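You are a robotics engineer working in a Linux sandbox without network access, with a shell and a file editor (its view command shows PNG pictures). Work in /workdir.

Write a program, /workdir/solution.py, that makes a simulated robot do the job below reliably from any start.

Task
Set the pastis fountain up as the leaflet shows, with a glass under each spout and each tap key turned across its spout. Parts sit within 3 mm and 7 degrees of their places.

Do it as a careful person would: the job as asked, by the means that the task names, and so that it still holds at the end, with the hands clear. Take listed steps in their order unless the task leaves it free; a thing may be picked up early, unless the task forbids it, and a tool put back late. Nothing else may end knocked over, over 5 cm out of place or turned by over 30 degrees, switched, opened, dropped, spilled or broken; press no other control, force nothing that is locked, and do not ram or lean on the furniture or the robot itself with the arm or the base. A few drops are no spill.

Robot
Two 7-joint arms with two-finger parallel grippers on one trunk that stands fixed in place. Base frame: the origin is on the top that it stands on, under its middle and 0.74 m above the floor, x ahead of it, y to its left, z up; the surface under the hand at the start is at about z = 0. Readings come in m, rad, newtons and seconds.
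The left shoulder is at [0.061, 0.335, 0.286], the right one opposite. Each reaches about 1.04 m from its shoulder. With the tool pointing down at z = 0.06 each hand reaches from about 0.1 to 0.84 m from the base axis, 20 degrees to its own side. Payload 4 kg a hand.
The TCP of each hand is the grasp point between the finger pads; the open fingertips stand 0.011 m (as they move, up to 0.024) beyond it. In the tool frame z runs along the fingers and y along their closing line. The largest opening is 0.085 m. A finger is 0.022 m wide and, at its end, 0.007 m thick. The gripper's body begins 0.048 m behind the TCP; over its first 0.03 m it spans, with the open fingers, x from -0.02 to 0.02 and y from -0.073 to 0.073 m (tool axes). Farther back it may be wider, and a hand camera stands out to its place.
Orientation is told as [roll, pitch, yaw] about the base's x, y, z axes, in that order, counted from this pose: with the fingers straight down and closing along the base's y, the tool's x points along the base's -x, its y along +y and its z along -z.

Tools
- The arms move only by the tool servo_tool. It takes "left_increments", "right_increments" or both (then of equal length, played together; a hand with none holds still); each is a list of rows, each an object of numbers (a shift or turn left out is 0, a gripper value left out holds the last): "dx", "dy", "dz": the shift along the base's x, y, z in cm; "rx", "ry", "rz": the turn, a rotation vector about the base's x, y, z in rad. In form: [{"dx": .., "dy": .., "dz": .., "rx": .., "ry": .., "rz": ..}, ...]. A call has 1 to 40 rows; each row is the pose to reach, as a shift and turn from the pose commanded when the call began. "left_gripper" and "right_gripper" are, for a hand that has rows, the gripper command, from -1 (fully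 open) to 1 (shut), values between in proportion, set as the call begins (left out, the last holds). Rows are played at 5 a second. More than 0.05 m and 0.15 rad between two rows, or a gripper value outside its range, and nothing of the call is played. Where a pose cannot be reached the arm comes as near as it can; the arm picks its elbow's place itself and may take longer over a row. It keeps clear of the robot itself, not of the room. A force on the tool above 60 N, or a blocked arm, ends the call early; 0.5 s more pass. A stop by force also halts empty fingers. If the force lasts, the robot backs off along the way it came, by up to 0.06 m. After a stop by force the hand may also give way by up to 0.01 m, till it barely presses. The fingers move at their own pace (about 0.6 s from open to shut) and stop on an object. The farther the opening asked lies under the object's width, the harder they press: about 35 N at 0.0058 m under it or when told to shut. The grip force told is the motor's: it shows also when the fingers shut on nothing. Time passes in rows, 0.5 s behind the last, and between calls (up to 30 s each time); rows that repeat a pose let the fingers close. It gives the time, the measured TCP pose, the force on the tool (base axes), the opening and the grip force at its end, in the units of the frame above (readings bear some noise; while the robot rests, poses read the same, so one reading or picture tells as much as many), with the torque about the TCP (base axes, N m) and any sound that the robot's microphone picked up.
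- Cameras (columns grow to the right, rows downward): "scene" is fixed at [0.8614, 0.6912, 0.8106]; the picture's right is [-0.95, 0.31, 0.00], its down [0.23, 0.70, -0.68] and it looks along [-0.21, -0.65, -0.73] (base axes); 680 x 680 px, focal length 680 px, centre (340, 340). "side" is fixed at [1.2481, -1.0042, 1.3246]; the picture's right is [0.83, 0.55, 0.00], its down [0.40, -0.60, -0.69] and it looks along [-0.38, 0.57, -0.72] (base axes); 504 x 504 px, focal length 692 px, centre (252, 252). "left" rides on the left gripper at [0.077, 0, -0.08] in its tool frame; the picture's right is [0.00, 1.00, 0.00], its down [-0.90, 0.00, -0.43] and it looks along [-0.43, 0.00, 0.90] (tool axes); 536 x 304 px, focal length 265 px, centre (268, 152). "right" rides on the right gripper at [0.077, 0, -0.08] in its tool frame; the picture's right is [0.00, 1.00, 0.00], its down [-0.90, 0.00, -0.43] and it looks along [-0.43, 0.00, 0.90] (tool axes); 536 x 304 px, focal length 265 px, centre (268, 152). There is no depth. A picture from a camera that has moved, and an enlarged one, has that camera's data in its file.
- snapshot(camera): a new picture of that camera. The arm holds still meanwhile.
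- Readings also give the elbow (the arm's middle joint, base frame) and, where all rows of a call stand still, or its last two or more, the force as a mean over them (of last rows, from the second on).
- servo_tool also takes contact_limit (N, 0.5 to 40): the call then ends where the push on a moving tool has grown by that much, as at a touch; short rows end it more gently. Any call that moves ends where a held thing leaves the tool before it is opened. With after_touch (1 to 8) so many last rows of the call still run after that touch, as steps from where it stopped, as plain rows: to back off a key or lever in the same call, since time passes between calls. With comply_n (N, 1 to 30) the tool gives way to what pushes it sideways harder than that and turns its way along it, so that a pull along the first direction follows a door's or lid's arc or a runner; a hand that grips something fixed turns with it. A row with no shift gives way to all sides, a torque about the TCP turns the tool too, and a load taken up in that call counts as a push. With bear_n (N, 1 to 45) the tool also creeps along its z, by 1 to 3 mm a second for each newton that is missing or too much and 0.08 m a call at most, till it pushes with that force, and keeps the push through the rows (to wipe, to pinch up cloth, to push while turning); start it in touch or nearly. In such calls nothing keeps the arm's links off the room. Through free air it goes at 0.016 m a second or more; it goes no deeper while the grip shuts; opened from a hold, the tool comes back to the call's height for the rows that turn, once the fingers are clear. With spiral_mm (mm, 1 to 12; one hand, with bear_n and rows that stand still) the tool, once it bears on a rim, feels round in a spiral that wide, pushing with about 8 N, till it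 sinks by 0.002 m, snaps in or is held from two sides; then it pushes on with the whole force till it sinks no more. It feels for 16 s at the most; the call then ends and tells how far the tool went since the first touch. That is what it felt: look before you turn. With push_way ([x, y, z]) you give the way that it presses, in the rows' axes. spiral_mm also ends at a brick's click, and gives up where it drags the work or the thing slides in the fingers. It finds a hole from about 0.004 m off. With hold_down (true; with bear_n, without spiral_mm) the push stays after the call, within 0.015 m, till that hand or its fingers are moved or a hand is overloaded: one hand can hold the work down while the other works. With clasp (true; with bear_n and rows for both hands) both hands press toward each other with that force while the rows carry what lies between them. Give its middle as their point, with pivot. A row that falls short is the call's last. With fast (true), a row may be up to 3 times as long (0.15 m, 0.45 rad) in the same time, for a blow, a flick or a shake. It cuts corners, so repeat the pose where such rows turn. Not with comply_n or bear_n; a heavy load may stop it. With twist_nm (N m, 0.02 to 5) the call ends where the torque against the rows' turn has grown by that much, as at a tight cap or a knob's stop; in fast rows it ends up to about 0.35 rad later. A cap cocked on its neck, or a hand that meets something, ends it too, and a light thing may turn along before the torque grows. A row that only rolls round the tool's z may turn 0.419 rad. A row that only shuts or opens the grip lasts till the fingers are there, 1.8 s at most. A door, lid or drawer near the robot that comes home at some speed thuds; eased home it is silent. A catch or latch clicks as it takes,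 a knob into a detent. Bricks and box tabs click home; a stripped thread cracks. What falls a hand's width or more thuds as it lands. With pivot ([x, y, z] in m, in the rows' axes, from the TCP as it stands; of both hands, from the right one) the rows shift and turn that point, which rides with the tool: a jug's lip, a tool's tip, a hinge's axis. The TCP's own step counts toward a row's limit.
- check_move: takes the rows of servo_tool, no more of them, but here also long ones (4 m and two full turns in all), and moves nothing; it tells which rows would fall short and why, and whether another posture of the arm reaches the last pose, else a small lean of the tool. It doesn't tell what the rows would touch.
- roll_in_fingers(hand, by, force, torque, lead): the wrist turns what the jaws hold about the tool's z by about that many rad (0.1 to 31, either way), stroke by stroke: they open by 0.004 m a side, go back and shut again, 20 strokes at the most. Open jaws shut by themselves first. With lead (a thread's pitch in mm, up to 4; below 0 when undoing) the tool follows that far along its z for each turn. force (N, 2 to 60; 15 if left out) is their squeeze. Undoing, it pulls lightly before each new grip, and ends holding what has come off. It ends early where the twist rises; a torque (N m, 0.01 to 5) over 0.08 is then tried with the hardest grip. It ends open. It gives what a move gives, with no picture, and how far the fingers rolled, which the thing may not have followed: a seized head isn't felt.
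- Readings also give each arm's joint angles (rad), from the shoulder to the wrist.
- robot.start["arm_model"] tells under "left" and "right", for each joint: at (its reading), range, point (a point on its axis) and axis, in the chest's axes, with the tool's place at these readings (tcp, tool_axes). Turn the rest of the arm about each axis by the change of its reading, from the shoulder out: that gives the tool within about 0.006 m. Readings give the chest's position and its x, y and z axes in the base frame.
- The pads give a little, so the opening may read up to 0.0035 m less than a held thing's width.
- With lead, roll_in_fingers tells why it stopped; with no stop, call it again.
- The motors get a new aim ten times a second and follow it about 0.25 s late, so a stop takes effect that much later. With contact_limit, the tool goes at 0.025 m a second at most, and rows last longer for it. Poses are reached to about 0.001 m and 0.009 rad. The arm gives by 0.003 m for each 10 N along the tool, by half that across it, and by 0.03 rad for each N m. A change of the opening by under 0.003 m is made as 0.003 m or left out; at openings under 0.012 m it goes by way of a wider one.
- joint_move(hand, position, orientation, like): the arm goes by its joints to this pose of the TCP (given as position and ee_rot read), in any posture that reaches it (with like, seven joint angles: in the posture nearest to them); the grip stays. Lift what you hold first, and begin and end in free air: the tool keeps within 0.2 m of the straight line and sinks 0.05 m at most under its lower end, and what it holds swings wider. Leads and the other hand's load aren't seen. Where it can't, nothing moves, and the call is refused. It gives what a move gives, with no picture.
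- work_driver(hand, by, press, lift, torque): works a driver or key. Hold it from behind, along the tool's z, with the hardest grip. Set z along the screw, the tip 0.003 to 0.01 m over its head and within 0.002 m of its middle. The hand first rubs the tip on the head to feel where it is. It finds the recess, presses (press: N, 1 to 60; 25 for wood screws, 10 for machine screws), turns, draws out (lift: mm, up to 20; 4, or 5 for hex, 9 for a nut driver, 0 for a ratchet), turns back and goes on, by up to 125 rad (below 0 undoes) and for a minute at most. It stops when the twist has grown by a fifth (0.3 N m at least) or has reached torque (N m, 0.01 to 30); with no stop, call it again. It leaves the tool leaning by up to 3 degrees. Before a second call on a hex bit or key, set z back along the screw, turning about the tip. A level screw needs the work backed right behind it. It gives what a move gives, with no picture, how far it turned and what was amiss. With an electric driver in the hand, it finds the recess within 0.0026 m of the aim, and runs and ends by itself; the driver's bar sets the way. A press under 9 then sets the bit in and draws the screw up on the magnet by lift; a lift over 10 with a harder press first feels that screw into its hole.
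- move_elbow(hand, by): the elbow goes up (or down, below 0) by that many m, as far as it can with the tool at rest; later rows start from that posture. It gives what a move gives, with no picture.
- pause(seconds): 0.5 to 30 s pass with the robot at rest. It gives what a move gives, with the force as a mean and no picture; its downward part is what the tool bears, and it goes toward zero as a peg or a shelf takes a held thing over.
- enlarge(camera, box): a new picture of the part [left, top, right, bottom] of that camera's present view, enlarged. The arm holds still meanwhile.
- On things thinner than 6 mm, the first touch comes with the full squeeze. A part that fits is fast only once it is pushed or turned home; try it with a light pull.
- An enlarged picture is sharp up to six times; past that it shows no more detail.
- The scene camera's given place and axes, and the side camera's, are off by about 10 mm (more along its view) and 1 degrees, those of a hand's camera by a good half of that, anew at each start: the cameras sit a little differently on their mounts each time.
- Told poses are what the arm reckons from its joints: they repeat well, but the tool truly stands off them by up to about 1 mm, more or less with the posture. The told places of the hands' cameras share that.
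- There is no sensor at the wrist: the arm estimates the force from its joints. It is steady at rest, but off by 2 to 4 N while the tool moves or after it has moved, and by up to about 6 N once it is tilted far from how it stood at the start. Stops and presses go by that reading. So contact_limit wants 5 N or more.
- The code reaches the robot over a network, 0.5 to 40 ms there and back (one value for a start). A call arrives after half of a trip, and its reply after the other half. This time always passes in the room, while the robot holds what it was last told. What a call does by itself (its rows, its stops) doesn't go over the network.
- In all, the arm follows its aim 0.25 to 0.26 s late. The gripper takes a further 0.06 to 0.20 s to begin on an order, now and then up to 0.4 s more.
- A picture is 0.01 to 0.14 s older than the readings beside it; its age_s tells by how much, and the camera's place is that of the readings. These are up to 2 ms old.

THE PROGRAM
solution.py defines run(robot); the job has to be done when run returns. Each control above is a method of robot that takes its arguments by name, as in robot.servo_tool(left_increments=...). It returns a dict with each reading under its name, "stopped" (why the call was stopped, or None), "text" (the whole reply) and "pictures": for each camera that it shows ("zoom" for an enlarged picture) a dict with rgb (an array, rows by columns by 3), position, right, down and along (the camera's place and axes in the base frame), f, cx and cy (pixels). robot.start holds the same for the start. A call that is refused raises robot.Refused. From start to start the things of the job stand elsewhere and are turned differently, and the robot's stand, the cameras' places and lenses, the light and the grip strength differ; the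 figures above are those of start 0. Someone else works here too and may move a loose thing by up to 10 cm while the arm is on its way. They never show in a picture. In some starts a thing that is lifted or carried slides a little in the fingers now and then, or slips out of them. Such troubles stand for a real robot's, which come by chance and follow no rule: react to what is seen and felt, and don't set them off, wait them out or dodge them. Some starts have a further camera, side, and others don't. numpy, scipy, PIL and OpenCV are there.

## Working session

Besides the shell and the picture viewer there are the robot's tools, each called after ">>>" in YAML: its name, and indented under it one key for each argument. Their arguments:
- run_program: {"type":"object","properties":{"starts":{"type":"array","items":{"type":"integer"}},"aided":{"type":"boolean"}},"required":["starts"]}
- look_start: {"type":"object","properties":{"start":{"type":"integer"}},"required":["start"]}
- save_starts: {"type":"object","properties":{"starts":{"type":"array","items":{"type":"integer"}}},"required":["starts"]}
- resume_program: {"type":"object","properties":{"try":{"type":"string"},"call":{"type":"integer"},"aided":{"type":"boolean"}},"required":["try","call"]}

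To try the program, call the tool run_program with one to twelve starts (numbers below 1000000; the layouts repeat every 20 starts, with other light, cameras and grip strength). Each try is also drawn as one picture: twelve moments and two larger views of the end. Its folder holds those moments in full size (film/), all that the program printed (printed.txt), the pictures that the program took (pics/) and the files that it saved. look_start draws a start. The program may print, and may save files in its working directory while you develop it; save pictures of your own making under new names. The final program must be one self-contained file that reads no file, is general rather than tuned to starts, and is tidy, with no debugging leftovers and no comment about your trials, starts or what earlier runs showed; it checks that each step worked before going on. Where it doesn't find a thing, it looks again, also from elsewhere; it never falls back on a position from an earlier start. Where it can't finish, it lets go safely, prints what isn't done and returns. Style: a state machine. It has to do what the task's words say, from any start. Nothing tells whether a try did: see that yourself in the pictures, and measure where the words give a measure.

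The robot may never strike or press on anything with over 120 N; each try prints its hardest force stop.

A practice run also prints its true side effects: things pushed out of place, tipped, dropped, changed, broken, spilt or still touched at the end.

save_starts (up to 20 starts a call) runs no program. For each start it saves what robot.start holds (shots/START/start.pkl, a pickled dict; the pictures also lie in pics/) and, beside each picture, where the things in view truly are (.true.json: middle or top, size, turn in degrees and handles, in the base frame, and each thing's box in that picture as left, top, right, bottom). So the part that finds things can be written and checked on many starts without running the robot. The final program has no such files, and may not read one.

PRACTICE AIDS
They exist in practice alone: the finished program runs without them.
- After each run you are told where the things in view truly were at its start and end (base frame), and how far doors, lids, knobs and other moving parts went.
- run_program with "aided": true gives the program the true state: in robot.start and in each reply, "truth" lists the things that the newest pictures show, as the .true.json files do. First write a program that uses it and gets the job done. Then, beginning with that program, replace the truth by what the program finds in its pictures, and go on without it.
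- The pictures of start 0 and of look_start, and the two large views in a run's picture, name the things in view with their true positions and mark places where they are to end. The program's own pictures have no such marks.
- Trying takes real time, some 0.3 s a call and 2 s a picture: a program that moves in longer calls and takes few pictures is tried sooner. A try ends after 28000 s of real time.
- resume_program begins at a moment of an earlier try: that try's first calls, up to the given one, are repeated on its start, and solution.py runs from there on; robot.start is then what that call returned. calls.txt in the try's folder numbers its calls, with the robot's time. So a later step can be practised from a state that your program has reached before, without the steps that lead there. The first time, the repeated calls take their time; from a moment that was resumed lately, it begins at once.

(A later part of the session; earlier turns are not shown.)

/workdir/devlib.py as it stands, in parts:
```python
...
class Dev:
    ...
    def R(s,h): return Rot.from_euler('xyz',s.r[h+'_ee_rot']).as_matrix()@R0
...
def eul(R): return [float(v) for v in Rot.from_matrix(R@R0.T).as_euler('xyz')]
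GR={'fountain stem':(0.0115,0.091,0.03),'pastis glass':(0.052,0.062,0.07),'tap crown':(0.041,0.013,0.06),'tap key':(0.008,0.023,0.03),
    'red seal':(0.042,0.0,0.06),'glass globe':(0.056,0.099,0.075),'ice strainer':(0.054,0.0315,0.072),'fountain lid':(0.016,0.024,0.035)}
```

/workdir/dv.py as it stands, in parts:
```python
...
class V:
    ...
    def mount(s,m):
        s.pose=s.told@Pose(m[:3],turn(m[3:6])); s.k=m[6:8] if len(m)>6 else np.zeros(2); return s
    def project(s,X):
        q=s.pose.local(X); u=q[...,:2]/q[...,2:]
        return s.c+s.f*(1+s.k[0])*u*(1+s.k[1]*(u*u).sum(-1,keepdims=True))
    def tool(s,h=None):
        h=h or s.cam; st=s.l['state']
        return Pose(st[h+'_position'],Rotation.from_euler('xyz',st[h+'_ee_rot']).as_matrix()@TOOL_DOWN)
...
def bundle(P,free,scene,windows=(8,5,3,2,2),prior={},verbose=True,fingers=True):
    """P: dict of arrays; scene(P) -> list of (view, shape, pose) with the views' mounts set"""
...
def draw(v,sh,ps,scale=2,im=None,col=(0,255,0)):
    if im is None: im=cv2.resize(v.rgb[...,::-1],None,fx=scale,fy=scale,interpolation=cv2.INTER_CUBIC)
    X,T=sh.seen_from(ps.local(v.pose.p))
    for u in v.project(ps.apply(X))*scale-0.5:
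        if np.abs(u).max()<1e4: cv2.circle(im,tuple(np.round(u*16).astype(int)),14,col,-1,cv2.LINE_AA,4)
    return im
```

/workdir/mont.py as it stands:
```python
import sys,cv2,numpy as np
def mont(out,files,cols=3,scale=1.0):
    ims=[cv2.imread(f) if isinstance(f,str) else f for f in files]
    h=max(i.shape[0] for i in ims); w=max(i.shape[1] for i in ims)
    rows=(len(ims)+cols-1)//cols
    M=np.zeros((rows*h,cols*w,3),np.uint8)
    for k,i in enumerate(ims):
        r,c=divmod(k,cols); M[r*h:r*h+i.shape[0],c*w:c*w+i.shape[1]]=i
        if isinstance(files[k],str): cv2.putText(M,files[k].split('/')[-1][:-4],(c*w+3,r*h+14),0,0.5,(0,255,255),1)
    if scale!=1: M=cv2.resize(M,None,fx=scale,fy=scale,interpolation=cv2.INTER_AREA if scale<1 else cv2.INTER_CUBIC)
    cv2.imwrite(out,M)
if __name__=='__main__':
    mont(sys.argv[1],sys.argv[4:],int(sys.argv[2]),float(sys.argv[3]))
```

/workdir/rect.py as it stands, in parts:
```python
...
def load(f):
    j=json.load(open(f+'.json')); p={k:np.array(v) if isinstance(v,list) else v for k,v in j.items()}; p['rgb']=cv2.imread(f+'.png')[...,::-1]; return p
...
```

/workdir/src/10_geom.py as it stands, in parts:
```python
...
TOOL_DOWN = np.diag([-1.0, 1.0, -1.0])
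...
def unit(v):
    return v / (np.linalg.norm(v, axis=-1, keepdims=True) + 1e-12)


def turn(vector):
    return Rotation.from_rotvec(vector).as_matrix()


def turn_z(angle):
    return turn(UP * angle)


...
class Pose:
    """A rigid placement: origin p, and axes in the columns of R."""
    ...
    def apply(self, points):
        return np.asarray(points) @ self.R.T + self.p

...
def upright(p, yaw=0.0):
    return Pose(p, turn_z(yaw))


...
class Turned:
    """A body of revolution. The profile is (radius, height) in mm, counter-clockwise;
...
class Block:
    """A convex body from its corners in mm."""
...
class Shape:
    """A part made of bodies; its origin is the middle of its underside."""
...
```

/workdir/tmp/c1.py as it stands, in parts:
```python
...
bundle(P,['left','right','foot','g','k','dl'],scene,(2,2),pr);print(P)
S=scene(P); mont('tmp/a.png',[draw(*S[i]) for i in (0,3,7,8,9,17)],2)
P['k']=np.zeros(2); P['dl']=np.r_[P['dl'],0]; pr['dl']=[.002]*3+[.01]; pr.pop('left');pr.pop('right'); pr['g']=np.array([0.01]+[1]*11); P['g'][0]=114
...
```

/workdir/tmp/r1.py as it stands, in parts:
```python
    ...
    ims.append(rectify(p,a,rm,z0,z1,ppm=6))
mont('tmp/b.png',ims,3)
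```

```bash
cd /workdir; cat > tmp/c2.py <<'EOF'
import sys; sys.path.insert(0,'.')
from dv import *
L=pickle.load(open('runs/004_start0/log.pkl','rb'))
M=dict(left=np.array([-0.0047, -0.0052, -0.0011, -0.0109,  0.0123, -0.0059]),right=np.array([ 0.0037, -0.0025, -0.0037,  0.0052, -0.0002,  0.0084]))
GR={'fountain stem':(0.0115,0.091,0.03),'pastis glass':(0.052,0.062,0.07),'tap crown':(0.041,0.013,0.06),'tap key':(0.008,0.023,0.03),
    'red seal':(0.042,0.0,0.06),'glass globe':(0.056,0.099,0.075),'ice strainer':(0.054,0.0315,0.072),'fountain lid':(0.016,0.024,0.035)}
def tipext(w):
    s=(w/2-0.005)/0.057
    return 0.024-0.013*(1-np.sqrt(1-s*s))/0.247
def rectify(v,base,r0,r1,z0,z1,ppm=8,grid=5,t=None):
    d=base-v.pose.p
    if t is None: t=unit(np.array([d[1],-d[0],0]))
    r=np.arange(r0*ppm,r1*ppm+1)/ppm; z=np.arange(z1*ppm,z0*ppm-1,-1)/ppm
    X=base+r[None,:,None]*t/1000+z[:,None,None]*np.array([0,0,1e-3])
    u=(v.project(X)-0.5).astype(np.float32)
    im=cv2.remap(np.ascontiguousarray(v.rgb[...,::-1]),u[...,0],u[...,1],cv2.INTER_CUBIC)
    ov=im.copy()
    for a in range(r0,r1+1):
        if a%grid==0: cv2.line(ov,((a-r0)*ppm,0),((a-r0)*ppm,im.shape[0]),(255,255,0) if a else (0,0,255),1)
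    for a in range(z0,z1+1):
        if a%grid==0: cv2.line(ov,(0,(z1-a)*ppm),(im.shape[1],(z1-a)*ppm),(255,255,0) if a else (0,0,255),1)
    im=cv2.addWeighted(im,0.7,ov,0.3,0)
    for a in range(r0,r1+1):
        if a%10==0: cv2.putText(im,str(a),((a-r0)*ppm-8,12),0,0.45,(0,255,0),1)
    for a in range(z0,z1+1):
        if a%grid==0: cv2.putText(im,str(a),(0,(z1-a)*ppm+4),0,0.45,(0,255,0),1)
    return im
def view(i):
    v=V(L[i]); v.mount(M[v.cam]); n=L[i]['tag'].rsplit(' ',1)[0]; h=v.cam if 'held' in L[i]['tag'] else 'left' if v.cam=='right' else 'right'
    w,tz,_=GR[n]; tl=v.tool(h)
    base=tl.apply([0,0,tz+tipext(w)])+np.array([.001,-.0019,0])*(0 if h==v.cam else 1 if v.cam=='left' else -1)
    return v,base,Pose(base,tl.R@TOOL_DOWN)
if __name__=='__main__':
    mont('tmp/a.png',[rectify(*view(24)[:2],-28,28,-5,105,9),rectify(*view(51)[:2],-32,32,-8,82,9),rectify(*view(56)[:2],-60,60,-8,118,7)],3)
    mont('tmp/b.png',[rectify(*view(33)[:2],-28,28,-5,50,11),rectify(*view(34)[:2],-90,-30,-5,50,11,t=view(34)[2].R@unit(np.array([-1,-1,0]))*np.sign((view(34)[2].R@np.array([1,1,0]))[0])),rectify(*view(40)[:2],-20,20,-5,42,12),rectify(*view(42)[:2],-20,20,-5,42,12),rectify(*view(64)[:2],-32,32,-5,48,10),rectify(*view(68)[:2],-32,32,-5,40,10),rectify(*view(46)[:2],-25,25,-8,15,12),rectify(*view(57)[:2],-32,32,-8,35,10),rectify(*view(58)[:2],-35,35,80,118,9)],3)
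EOF
python3 tmp/c2.py
```

```text
(no output)
```

View /workdir/tmp/a.png

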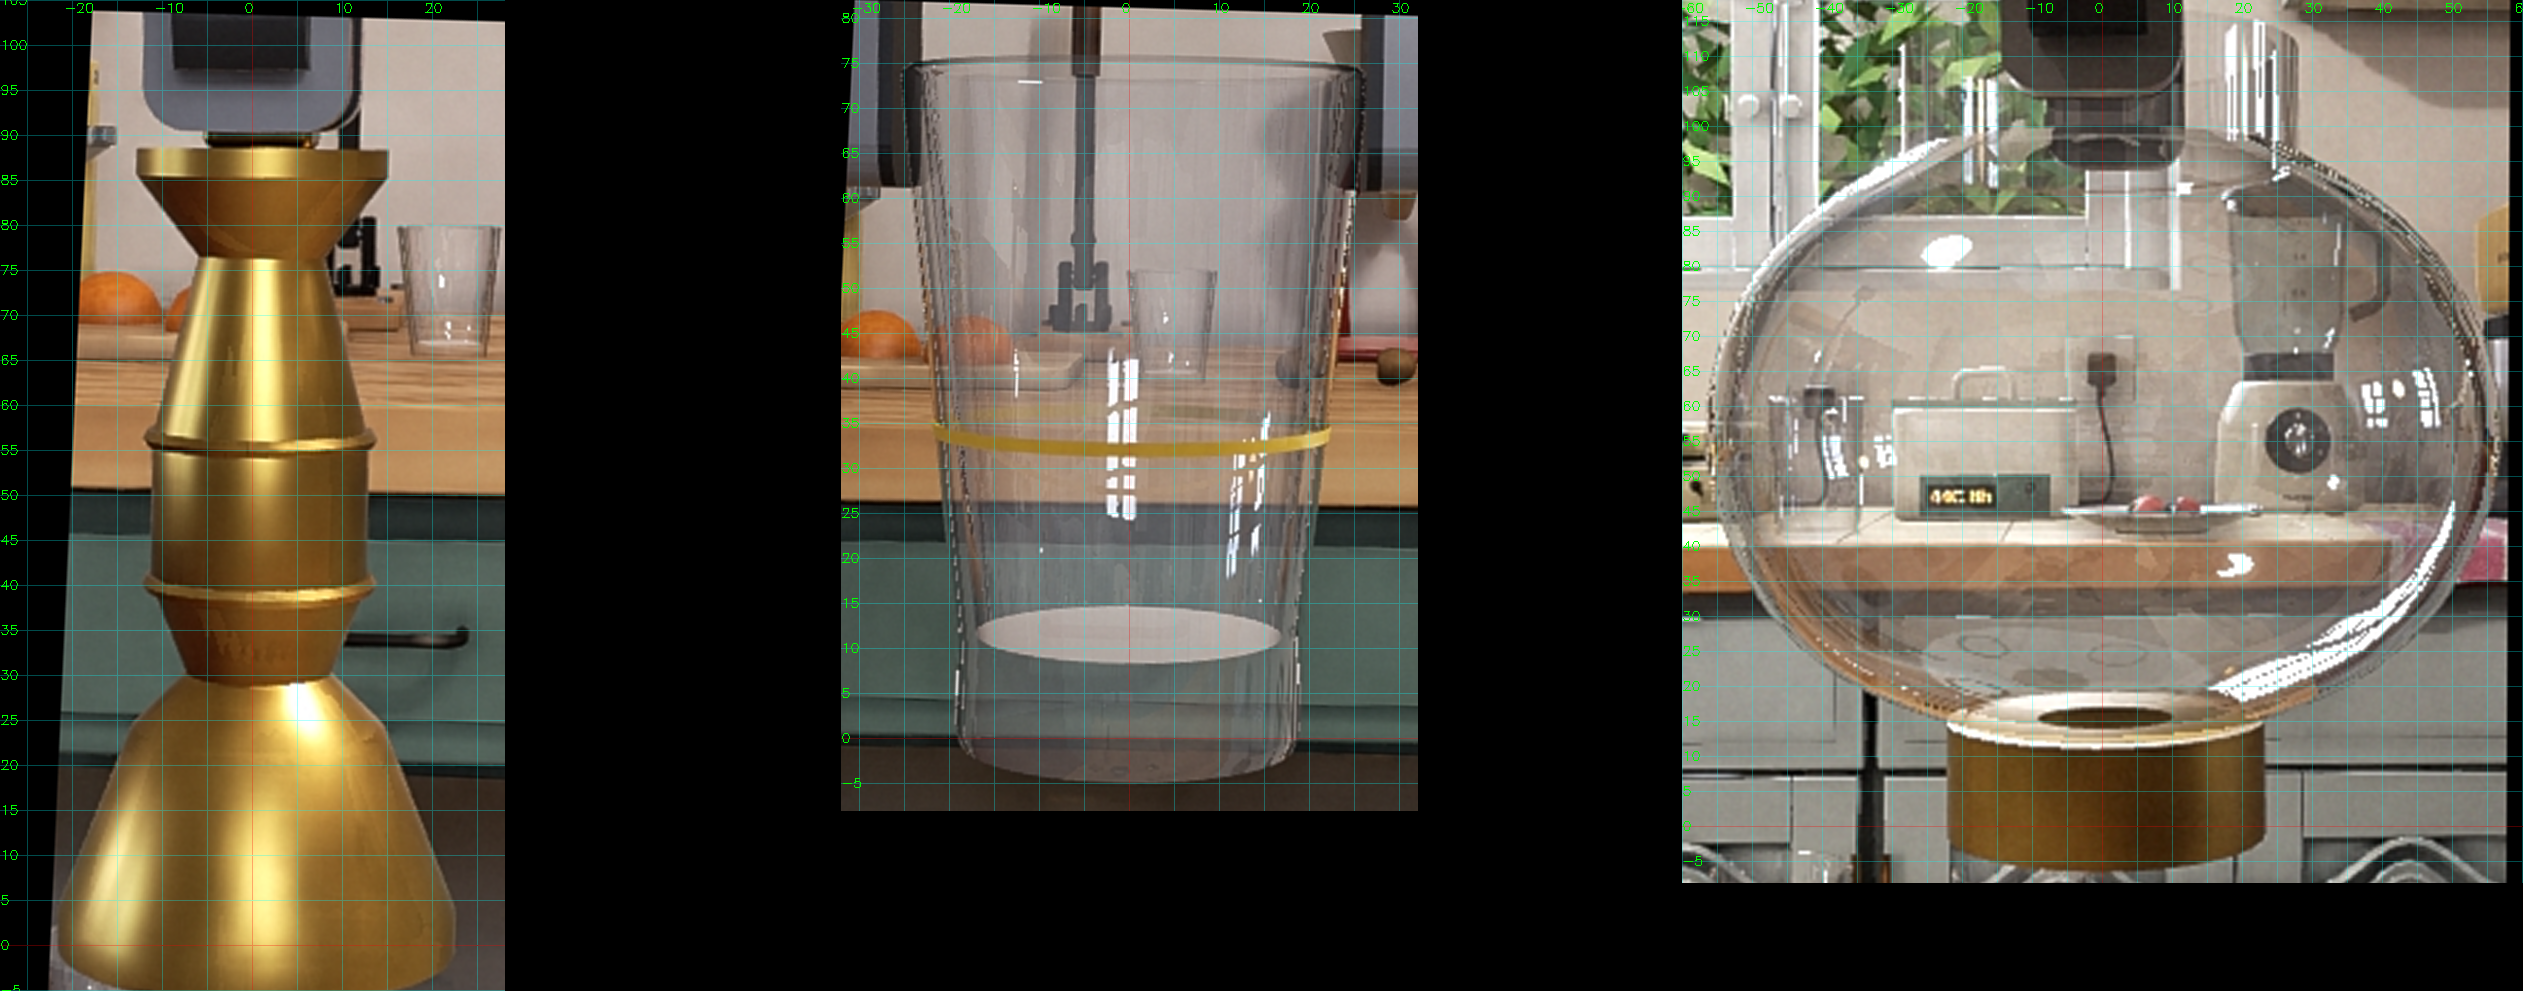

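View /workdir/tmp/b.png

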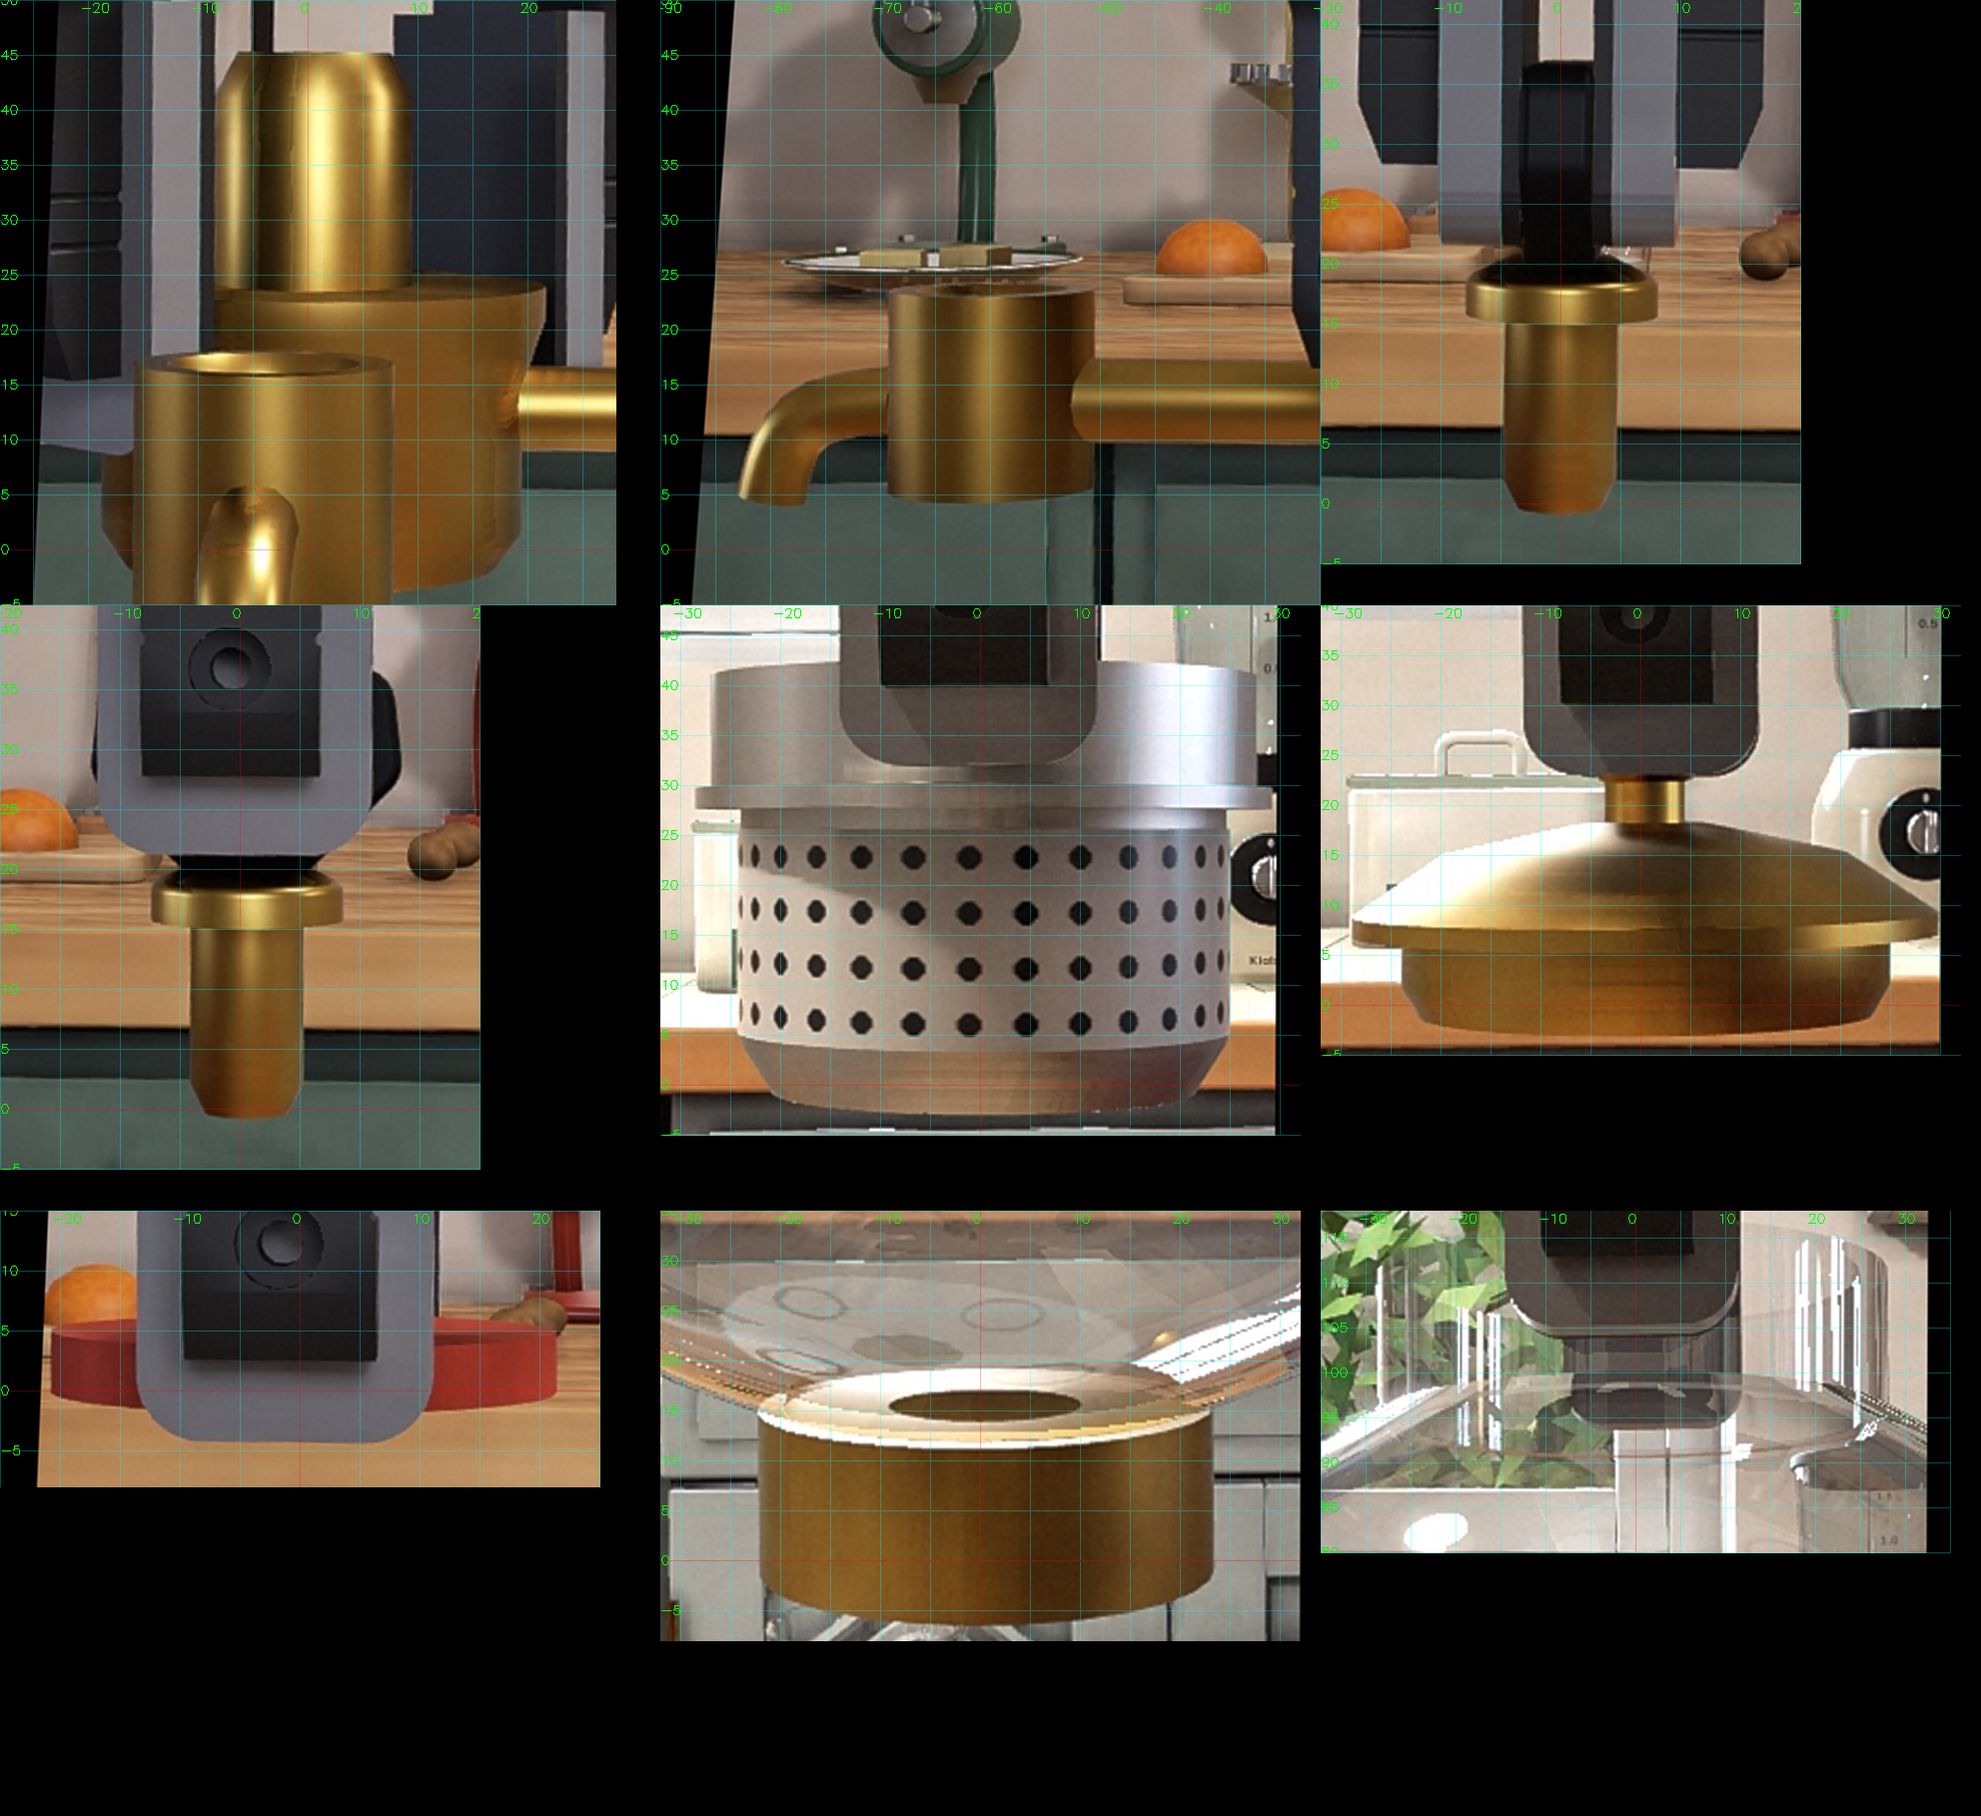

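```bash
cd /workdir; cat > tmp/c3.py <<'EOF'
import sys; sys.path.insert(0,'.'); sys.path.insert(0,'tmp')
from c2 import *
np.set_printoptions(precision=2,suppress=True,linewidth=200)
L0=pickle.load(open('runs/003_start0/log.pkl','rb'))
def rod(a,b,r):
    a,b=np.array(a,float),np.array(b,float); z=unit(b-a); x=unit(np.cross(z,[0.3,0.7,0.1])); n=np.linalg.norm(b-a)
    return Turned([(0,0),(r,0),(r,n),(0,n)],Pose(a*MM,np.c_[x,np.cross(z,x),z]))
def stem(g):
    return Shape(Turned([(0,0),(g[0],0,1),(g[0],g[1]),(g[2],g[3]),(g[4],g[5]),(g[6],g[7]-1),(g[8],g[7]),(g[6],g[7]+1),(g[6],g[9]-1),(g[8],g[9]),(g[6],g[9]+1),(g[10],g[11]),(g[12],g[13]),(g[12],g[14],1),(0,g[14])]),Block(box((-g[15],g[15]),(-g[15],g[15]),(g[14],102))))
def glass(g):
    return Shape(Turned([(0,0),(g[0],0),(g[1],1.5),(g[2],g[3]),(g[4],g[5]-.7,1),(g[4]+.15,g[5]+.7,1),(g[6],74,1),(g[7],74,1),(g[8],g[9],1),(0,g[9])],clear=True))
def globe(g):
    a,b,zc,rn,ri,rc,hc,rh,rb,p=g
    t=np.linspace(-np.arccos(rc/a),np.arccos(rn/a),17)
    return Shape(Turned([(rh,0),(rc,0),(rc,hc,1),(rh,hc,1)]),Turned([(0,hc)]+[(a*np.cos(q)+p*np.sin(2*q)**2,zc+b*np.sin(q)) for q in t]+[(rn,110,1),(ri,110,1),(ri,95),(0,95)],clear=True))
def crown(g):
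    B=[Turned([(0,0),(g[0],0),(g[1],g[2]),(g[1],g[3]),(g[4],g[5]),(g[4],g[6],1),(g[7],g[6]),(g[7],g[8]),(g[9],46,1),(0,46)])]
    for k in range(4):
        d=turn_z(np.pi/4+k*np.pi/2)[:,0]
        B+=[Turned([(0,g[12]),(g[11],g[12]),(g[11],g[13],1),(g[14],g[13],1),(5,g[13]-3),(5,8),(0,8)],Pose(d*g[10]*MM)),rod(d*17+UP*g[15],d*53+UP*g[15],g[16]),rod(d*67+UP*g[15],d*g[17]+UP*g[18],g[19]),rod(d*g[20]+UP*g[21],d*g[22]+UP*5,g[19])]
    return Shape(*B)
def key(g):
    return Shape(Turned([(0,0),(g[0],0),(g[1],g[2]),(g[1],g[3]),(g[4],g[3]),(g[4],g[5]),(0,g[5]+.5)],spacing=1.1),Block([(s*x,y,z) for s in(-1,1) for x,z in ((g[6],g[5]),(g[7],g[8]),(g[9],g[11])) for y in(-g[10],g[10])],creases=False,spacing=1.1))
def seal(g): return Shape(Turned([(g[0],0,1),(g[1],0,1),(g[1],g[2],1),(g[0],g[2],1)]))
def strainer(g): return Shape(Turned([(0,0),(g[0],0),(g[1],g[2]),(g[1],g[3]),(g[4],g[3]),(g[4],g[5]),(g[6],g[5]),(g[6],41,1),(g[7],41,1),(g[7],g[8]),(g[9],g[8]),(g[9],g[10]),(0,g[10])]))
def lid(g): return Shape(Turned([(0,0),(g[0],0),(g[1],g[2]),(g[1],g[3]),(g[4],g[3]),(g[4],g[5]),(g[6],g[7]),(4,g[8]),(4,g[9]),(g[10],g[9]+1),(g[10],g[11]),(g[12],35),(0,35)]))
D={'stem':(stem,[22,3,14,25,8,30,12,40,13,56,7,77,14,86,89,5.8],'fountain stem',0),
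'glass':(glass,[18,19,19.2,10,22.2,34,26,24,16.8,12],'pastis glass',0),
'globe':(globe,[55,44.5,56,28,25.2,22.5,16,9.6,19,0],'glass globe',0),
'crown':(crown,[16,19,4,15,21,22,24.5,9,42,7,60,9.3,5,24,6.8,14,3.7,76,13,3,78,11.5,80],'tap crown',0),
'key':(key,[3.5,4.7,2.5,16,8,18.7,5.5,13,28,12,3.1,37],'tap key',1),
'seal':(seal,[9.7,21,5],'red seal',0),
'strainer':(strainer,[21,24.3,5,28,28.5,30,27,25,30,22.5,3],'ice strainer',0),
'lid':(lid,[22.5,24.3,3,7,29,9,20,15.5,19,24,8,33,6],'fountain lid',0)}
def run(name):
    fn,g0,full,_=D[name]; items=[]
    for i,l in enumerate(L):
        if l['tag'] in(full+' side',full+' held') and ('box' in l or name=='crown'):
            v,b,ps=view(i); items.append((v,ps,tuple(l['state']['t']*np.ones(1))))
    for l in L0:
        if l['tag']==name and 'box' in l:
            v=V(l); v.mount(M[v.cam]); ts=[t for t in l['truth'] if t['name']==full]; t=min(ts,key=lambda t:np.linalg.norm(v.project(np.array(t['centre']))-[268,152]))
            items.append((v,upright([*t['centre'][:2],t['foot_top_z'][0]],np.radians(t['yaw'])),None))
    P=dict(g=np.array(g0,float)); pr=dict(g=0.4)
    for i,it in enumerate(items): P[f'p{i}']=np.zeros(6); pr[f'p{i}']=[.002,.002,.001 if it[2] else .0003]+([.01]*3 if it[2] else [.001,.001,.02])
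    cache={}
    def scene(P):
        k=P['g'].tobytes()
        if k not in cache:
            s=fn(P['g'])
            if cache:
                for a,b in zip(s.bodies,next(iter(cache.values())).bodies):
                    if isinstance(a,Turned): a.counts,a.rounds=b.counts,b.rounds
            cache[k]=s
        return [(v,cache[k],Pose(ps.p+P[f'p{i}'][:3],turn(P[f'p{i}'][3:])@ps.R)) for i,(v,ps,_) in enumerate(items)]
    fp=[k for k in P if k!='g']
    bundle(P,fp,scene,(10,6,4),pr,verbose=False)
    bundle(P,fp+['g'],scene,(4,3,2.5,2,2),pr,verbose=False)
    print(name,P['g']); 
    for k in fp: print('    ',P[k]*1000)
    S=scene(P); mont(f'tmp/fit_{name}.png',[draw(*s) for s in S][-6:],2,0.95)
for n in sys.argv[1:]: run(n)
EOF
(python3 tmp/c3.py stem glass globe key > tmp/o1.txt 2>&1 &  python3 tmp/c3.py crown seal strainer lid; wait; cat tmp/o1.txt)
```

```text
crown [16.58 18.98  3.32 15.2  20.98 22.19 25.03  8.95 42.04  6.99 60.01  8.93  5.98 24.02  6.57 14.04  3.72 75.74 13.06  2.92 77.89 11.51 80.14]
     [-0.11 -0.26 -0.74 -0.61  0.94  2.75]
     [-0.25 -0.22 -0.73  0.93  5.22  4.13]
     [-0.3   0.28 -0.7   3.1  -5.1  -5.85]
     [-0.27  0.49 -0.49 -0.89 -5.7  -1.38]
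     [-0.28 -0.34 -1.01 -1.87 -5.7  -5.27]
     [-0.37  1.28 -0.78 -1.91 -4.55 -1.9 ]
     [  0.02   0.09  -1.01   6.09 -10.49   1.55]
     [-0.07  0.46 -0.49 -0.2   0.02  5.26]
seal [ 9.93 20.95  4.99]
     [ 0.53 -0.14 -0.24  6.06  0.45  0.  ]
     [-0.31  0.53  0.13  7.06 -2.03  0.  ]
     [-0.07  0.1  -0.32  0.1   0.04  0.  ]
strainer [21.05 24.35  5.53 27.92 28.48 30.05 27.03 24.95 30.02 22.37  3.33]
     [ 0.05 -1.1  -0.72  2.46  6.39  0.  ]
     [ 0.32 -1.26 -0.32  8.81  0.05  0.  ]
     [ 0.86 -1.17 -0.56 -0.12 -0.48 -0.01]
lid [22.34 24.14  3.1   7.97 29.02  8.95 20.23 15.96 19.31 23.23  7.86 32.48  5.92]
     [ 0.83 -0.98 -0.12  8.2  10.17  0.09]
     [ 0.53 -2.08 -0.67  8.79 -5.01  0.07]
     [ 1.08 -1.35 -0.54 -0.02  0.27  0.01]
stem [22.02  3.4  14.08 24.69  7.93 30.17 12.   40.25 12.93 56.    7.07 76.59 14.03 85.62 88.69  5.32]
     [-0.54  0.62  0.08  7.12 -5.26  1.8 ]
     [-0.26 -1.41 -0.22  4.03 -4.98  1.37]
     [-0.3  -1.2  -0.16  4.18 -4.37  1.07]
     [-0.17 -1.93 -0.21  2.2  -5.52 -0.19]
     [ 0.06  0.42 -0.75 -0.18 -1.65  8.02]
glass [18.45 19.21 18.96  9.95 21.79 34.38 25.93 24.02 16.85 11.83]
     [-0.63 -0.8  -0.12 -9.1  -4.9   0.03]
     [ 0.21  2.54  0.39 -6.66 -6.97 -0.05]
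     [ 0.18  2.52  0.34 -6.16 -6.5  -0.05]
     [ 0.13  2.43  0.29 -5.88 -6.46 -0.06]
     [ 0.32  0.1  -0.29  0.44 -0.43 -0.02]
     [ 0.24  0.07 -0.4   0.13 -0.78 -0.03]
     [ 0.49 -1.38 -0.67  0.31 -0.44  0.04]
     [ 1.31 -1.53 -0.59  0.08 -0.47 -0.01]
globe [54.86 44.47 56.52 28.03 25.04 22.45 15.94  9.53 19.    0.14]
     [ 0.53 -1.17 -0.48 -5.   -2.06 -0.  ]
     [ 0.55 -2.15 -0.01  1.2  -7.58  0.02]
     [ 0.59 -2.21  0.05  0.95 -8.14  0.02]
     [ 0.29 -2.27  0.02 -6.01 -4.41  0.01]
     [ 0.65 -1.55 -0.66 -0.38 -0.55 -0.1 ]
Traceback (most recent call last):
  File "/workdir/tmp/c3.py", line 62, in <module>
    for n in sys.argv[1:]: run(n)
                           ~~~^^^
  File "/workdir/tmp/c3.py", line 58, in run
    bundle(P,fp+['g'],scene,(4,3,2.5,2,2),pr,verbose=False)
    ~~~~~~^^^^^^^^^^^^^^^^^^^^^^^^^^^^^^^^^^^^^^^^^^^^^^^^^
  File "/workdir/dv.py", line 65, in bundle
    J=np.stack([(res(x+1e-5*e)-r)/1e-5 for e in np.eye(len(x))],1); put(x)
                 ~~~^^^^^^^^^^
  File "/workdir/dv.py", line 61, in res
    X=sh.edges(ps.local(v.pose.p))[0]; assert len(X)==N
                                              ^^^^^^^^^
AssertionError
```

```bash
cd /workdir; sed -i 's/creases=False,spacing=1.1/creases=False,spacing=1.37/' tmp/c3.py; python3 tmp/c3.py key; python3 mont.py tmp/a.png 2 0.5 tmp/fit_{crown,key,glass,globe}.png; python3 mont.py tmp/b.png 2 0.5 tmp/fit_{stem,strainer,lid,seal}.png
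```

```text
key [ 3.4   4.72  2.62 16.05  7.99 18.49  5.36 13.02 27.34 11.3   3.47 37.  ]
     [-0.53 -0.26 -1.29  5.36  5.45 -2.65]
     [ 0.17  0.03 -0.27 -2.48 -7.78 -0.02]
     [-0.49 -0.55 -0.34  2.55 -4.55 -2.41]
     [ 1.43 -0.26 -0.26 -0.16 -0.31  5.64]
     [ 1.4   0.11 -0.27 -0.02 -0.26 12.73]
```

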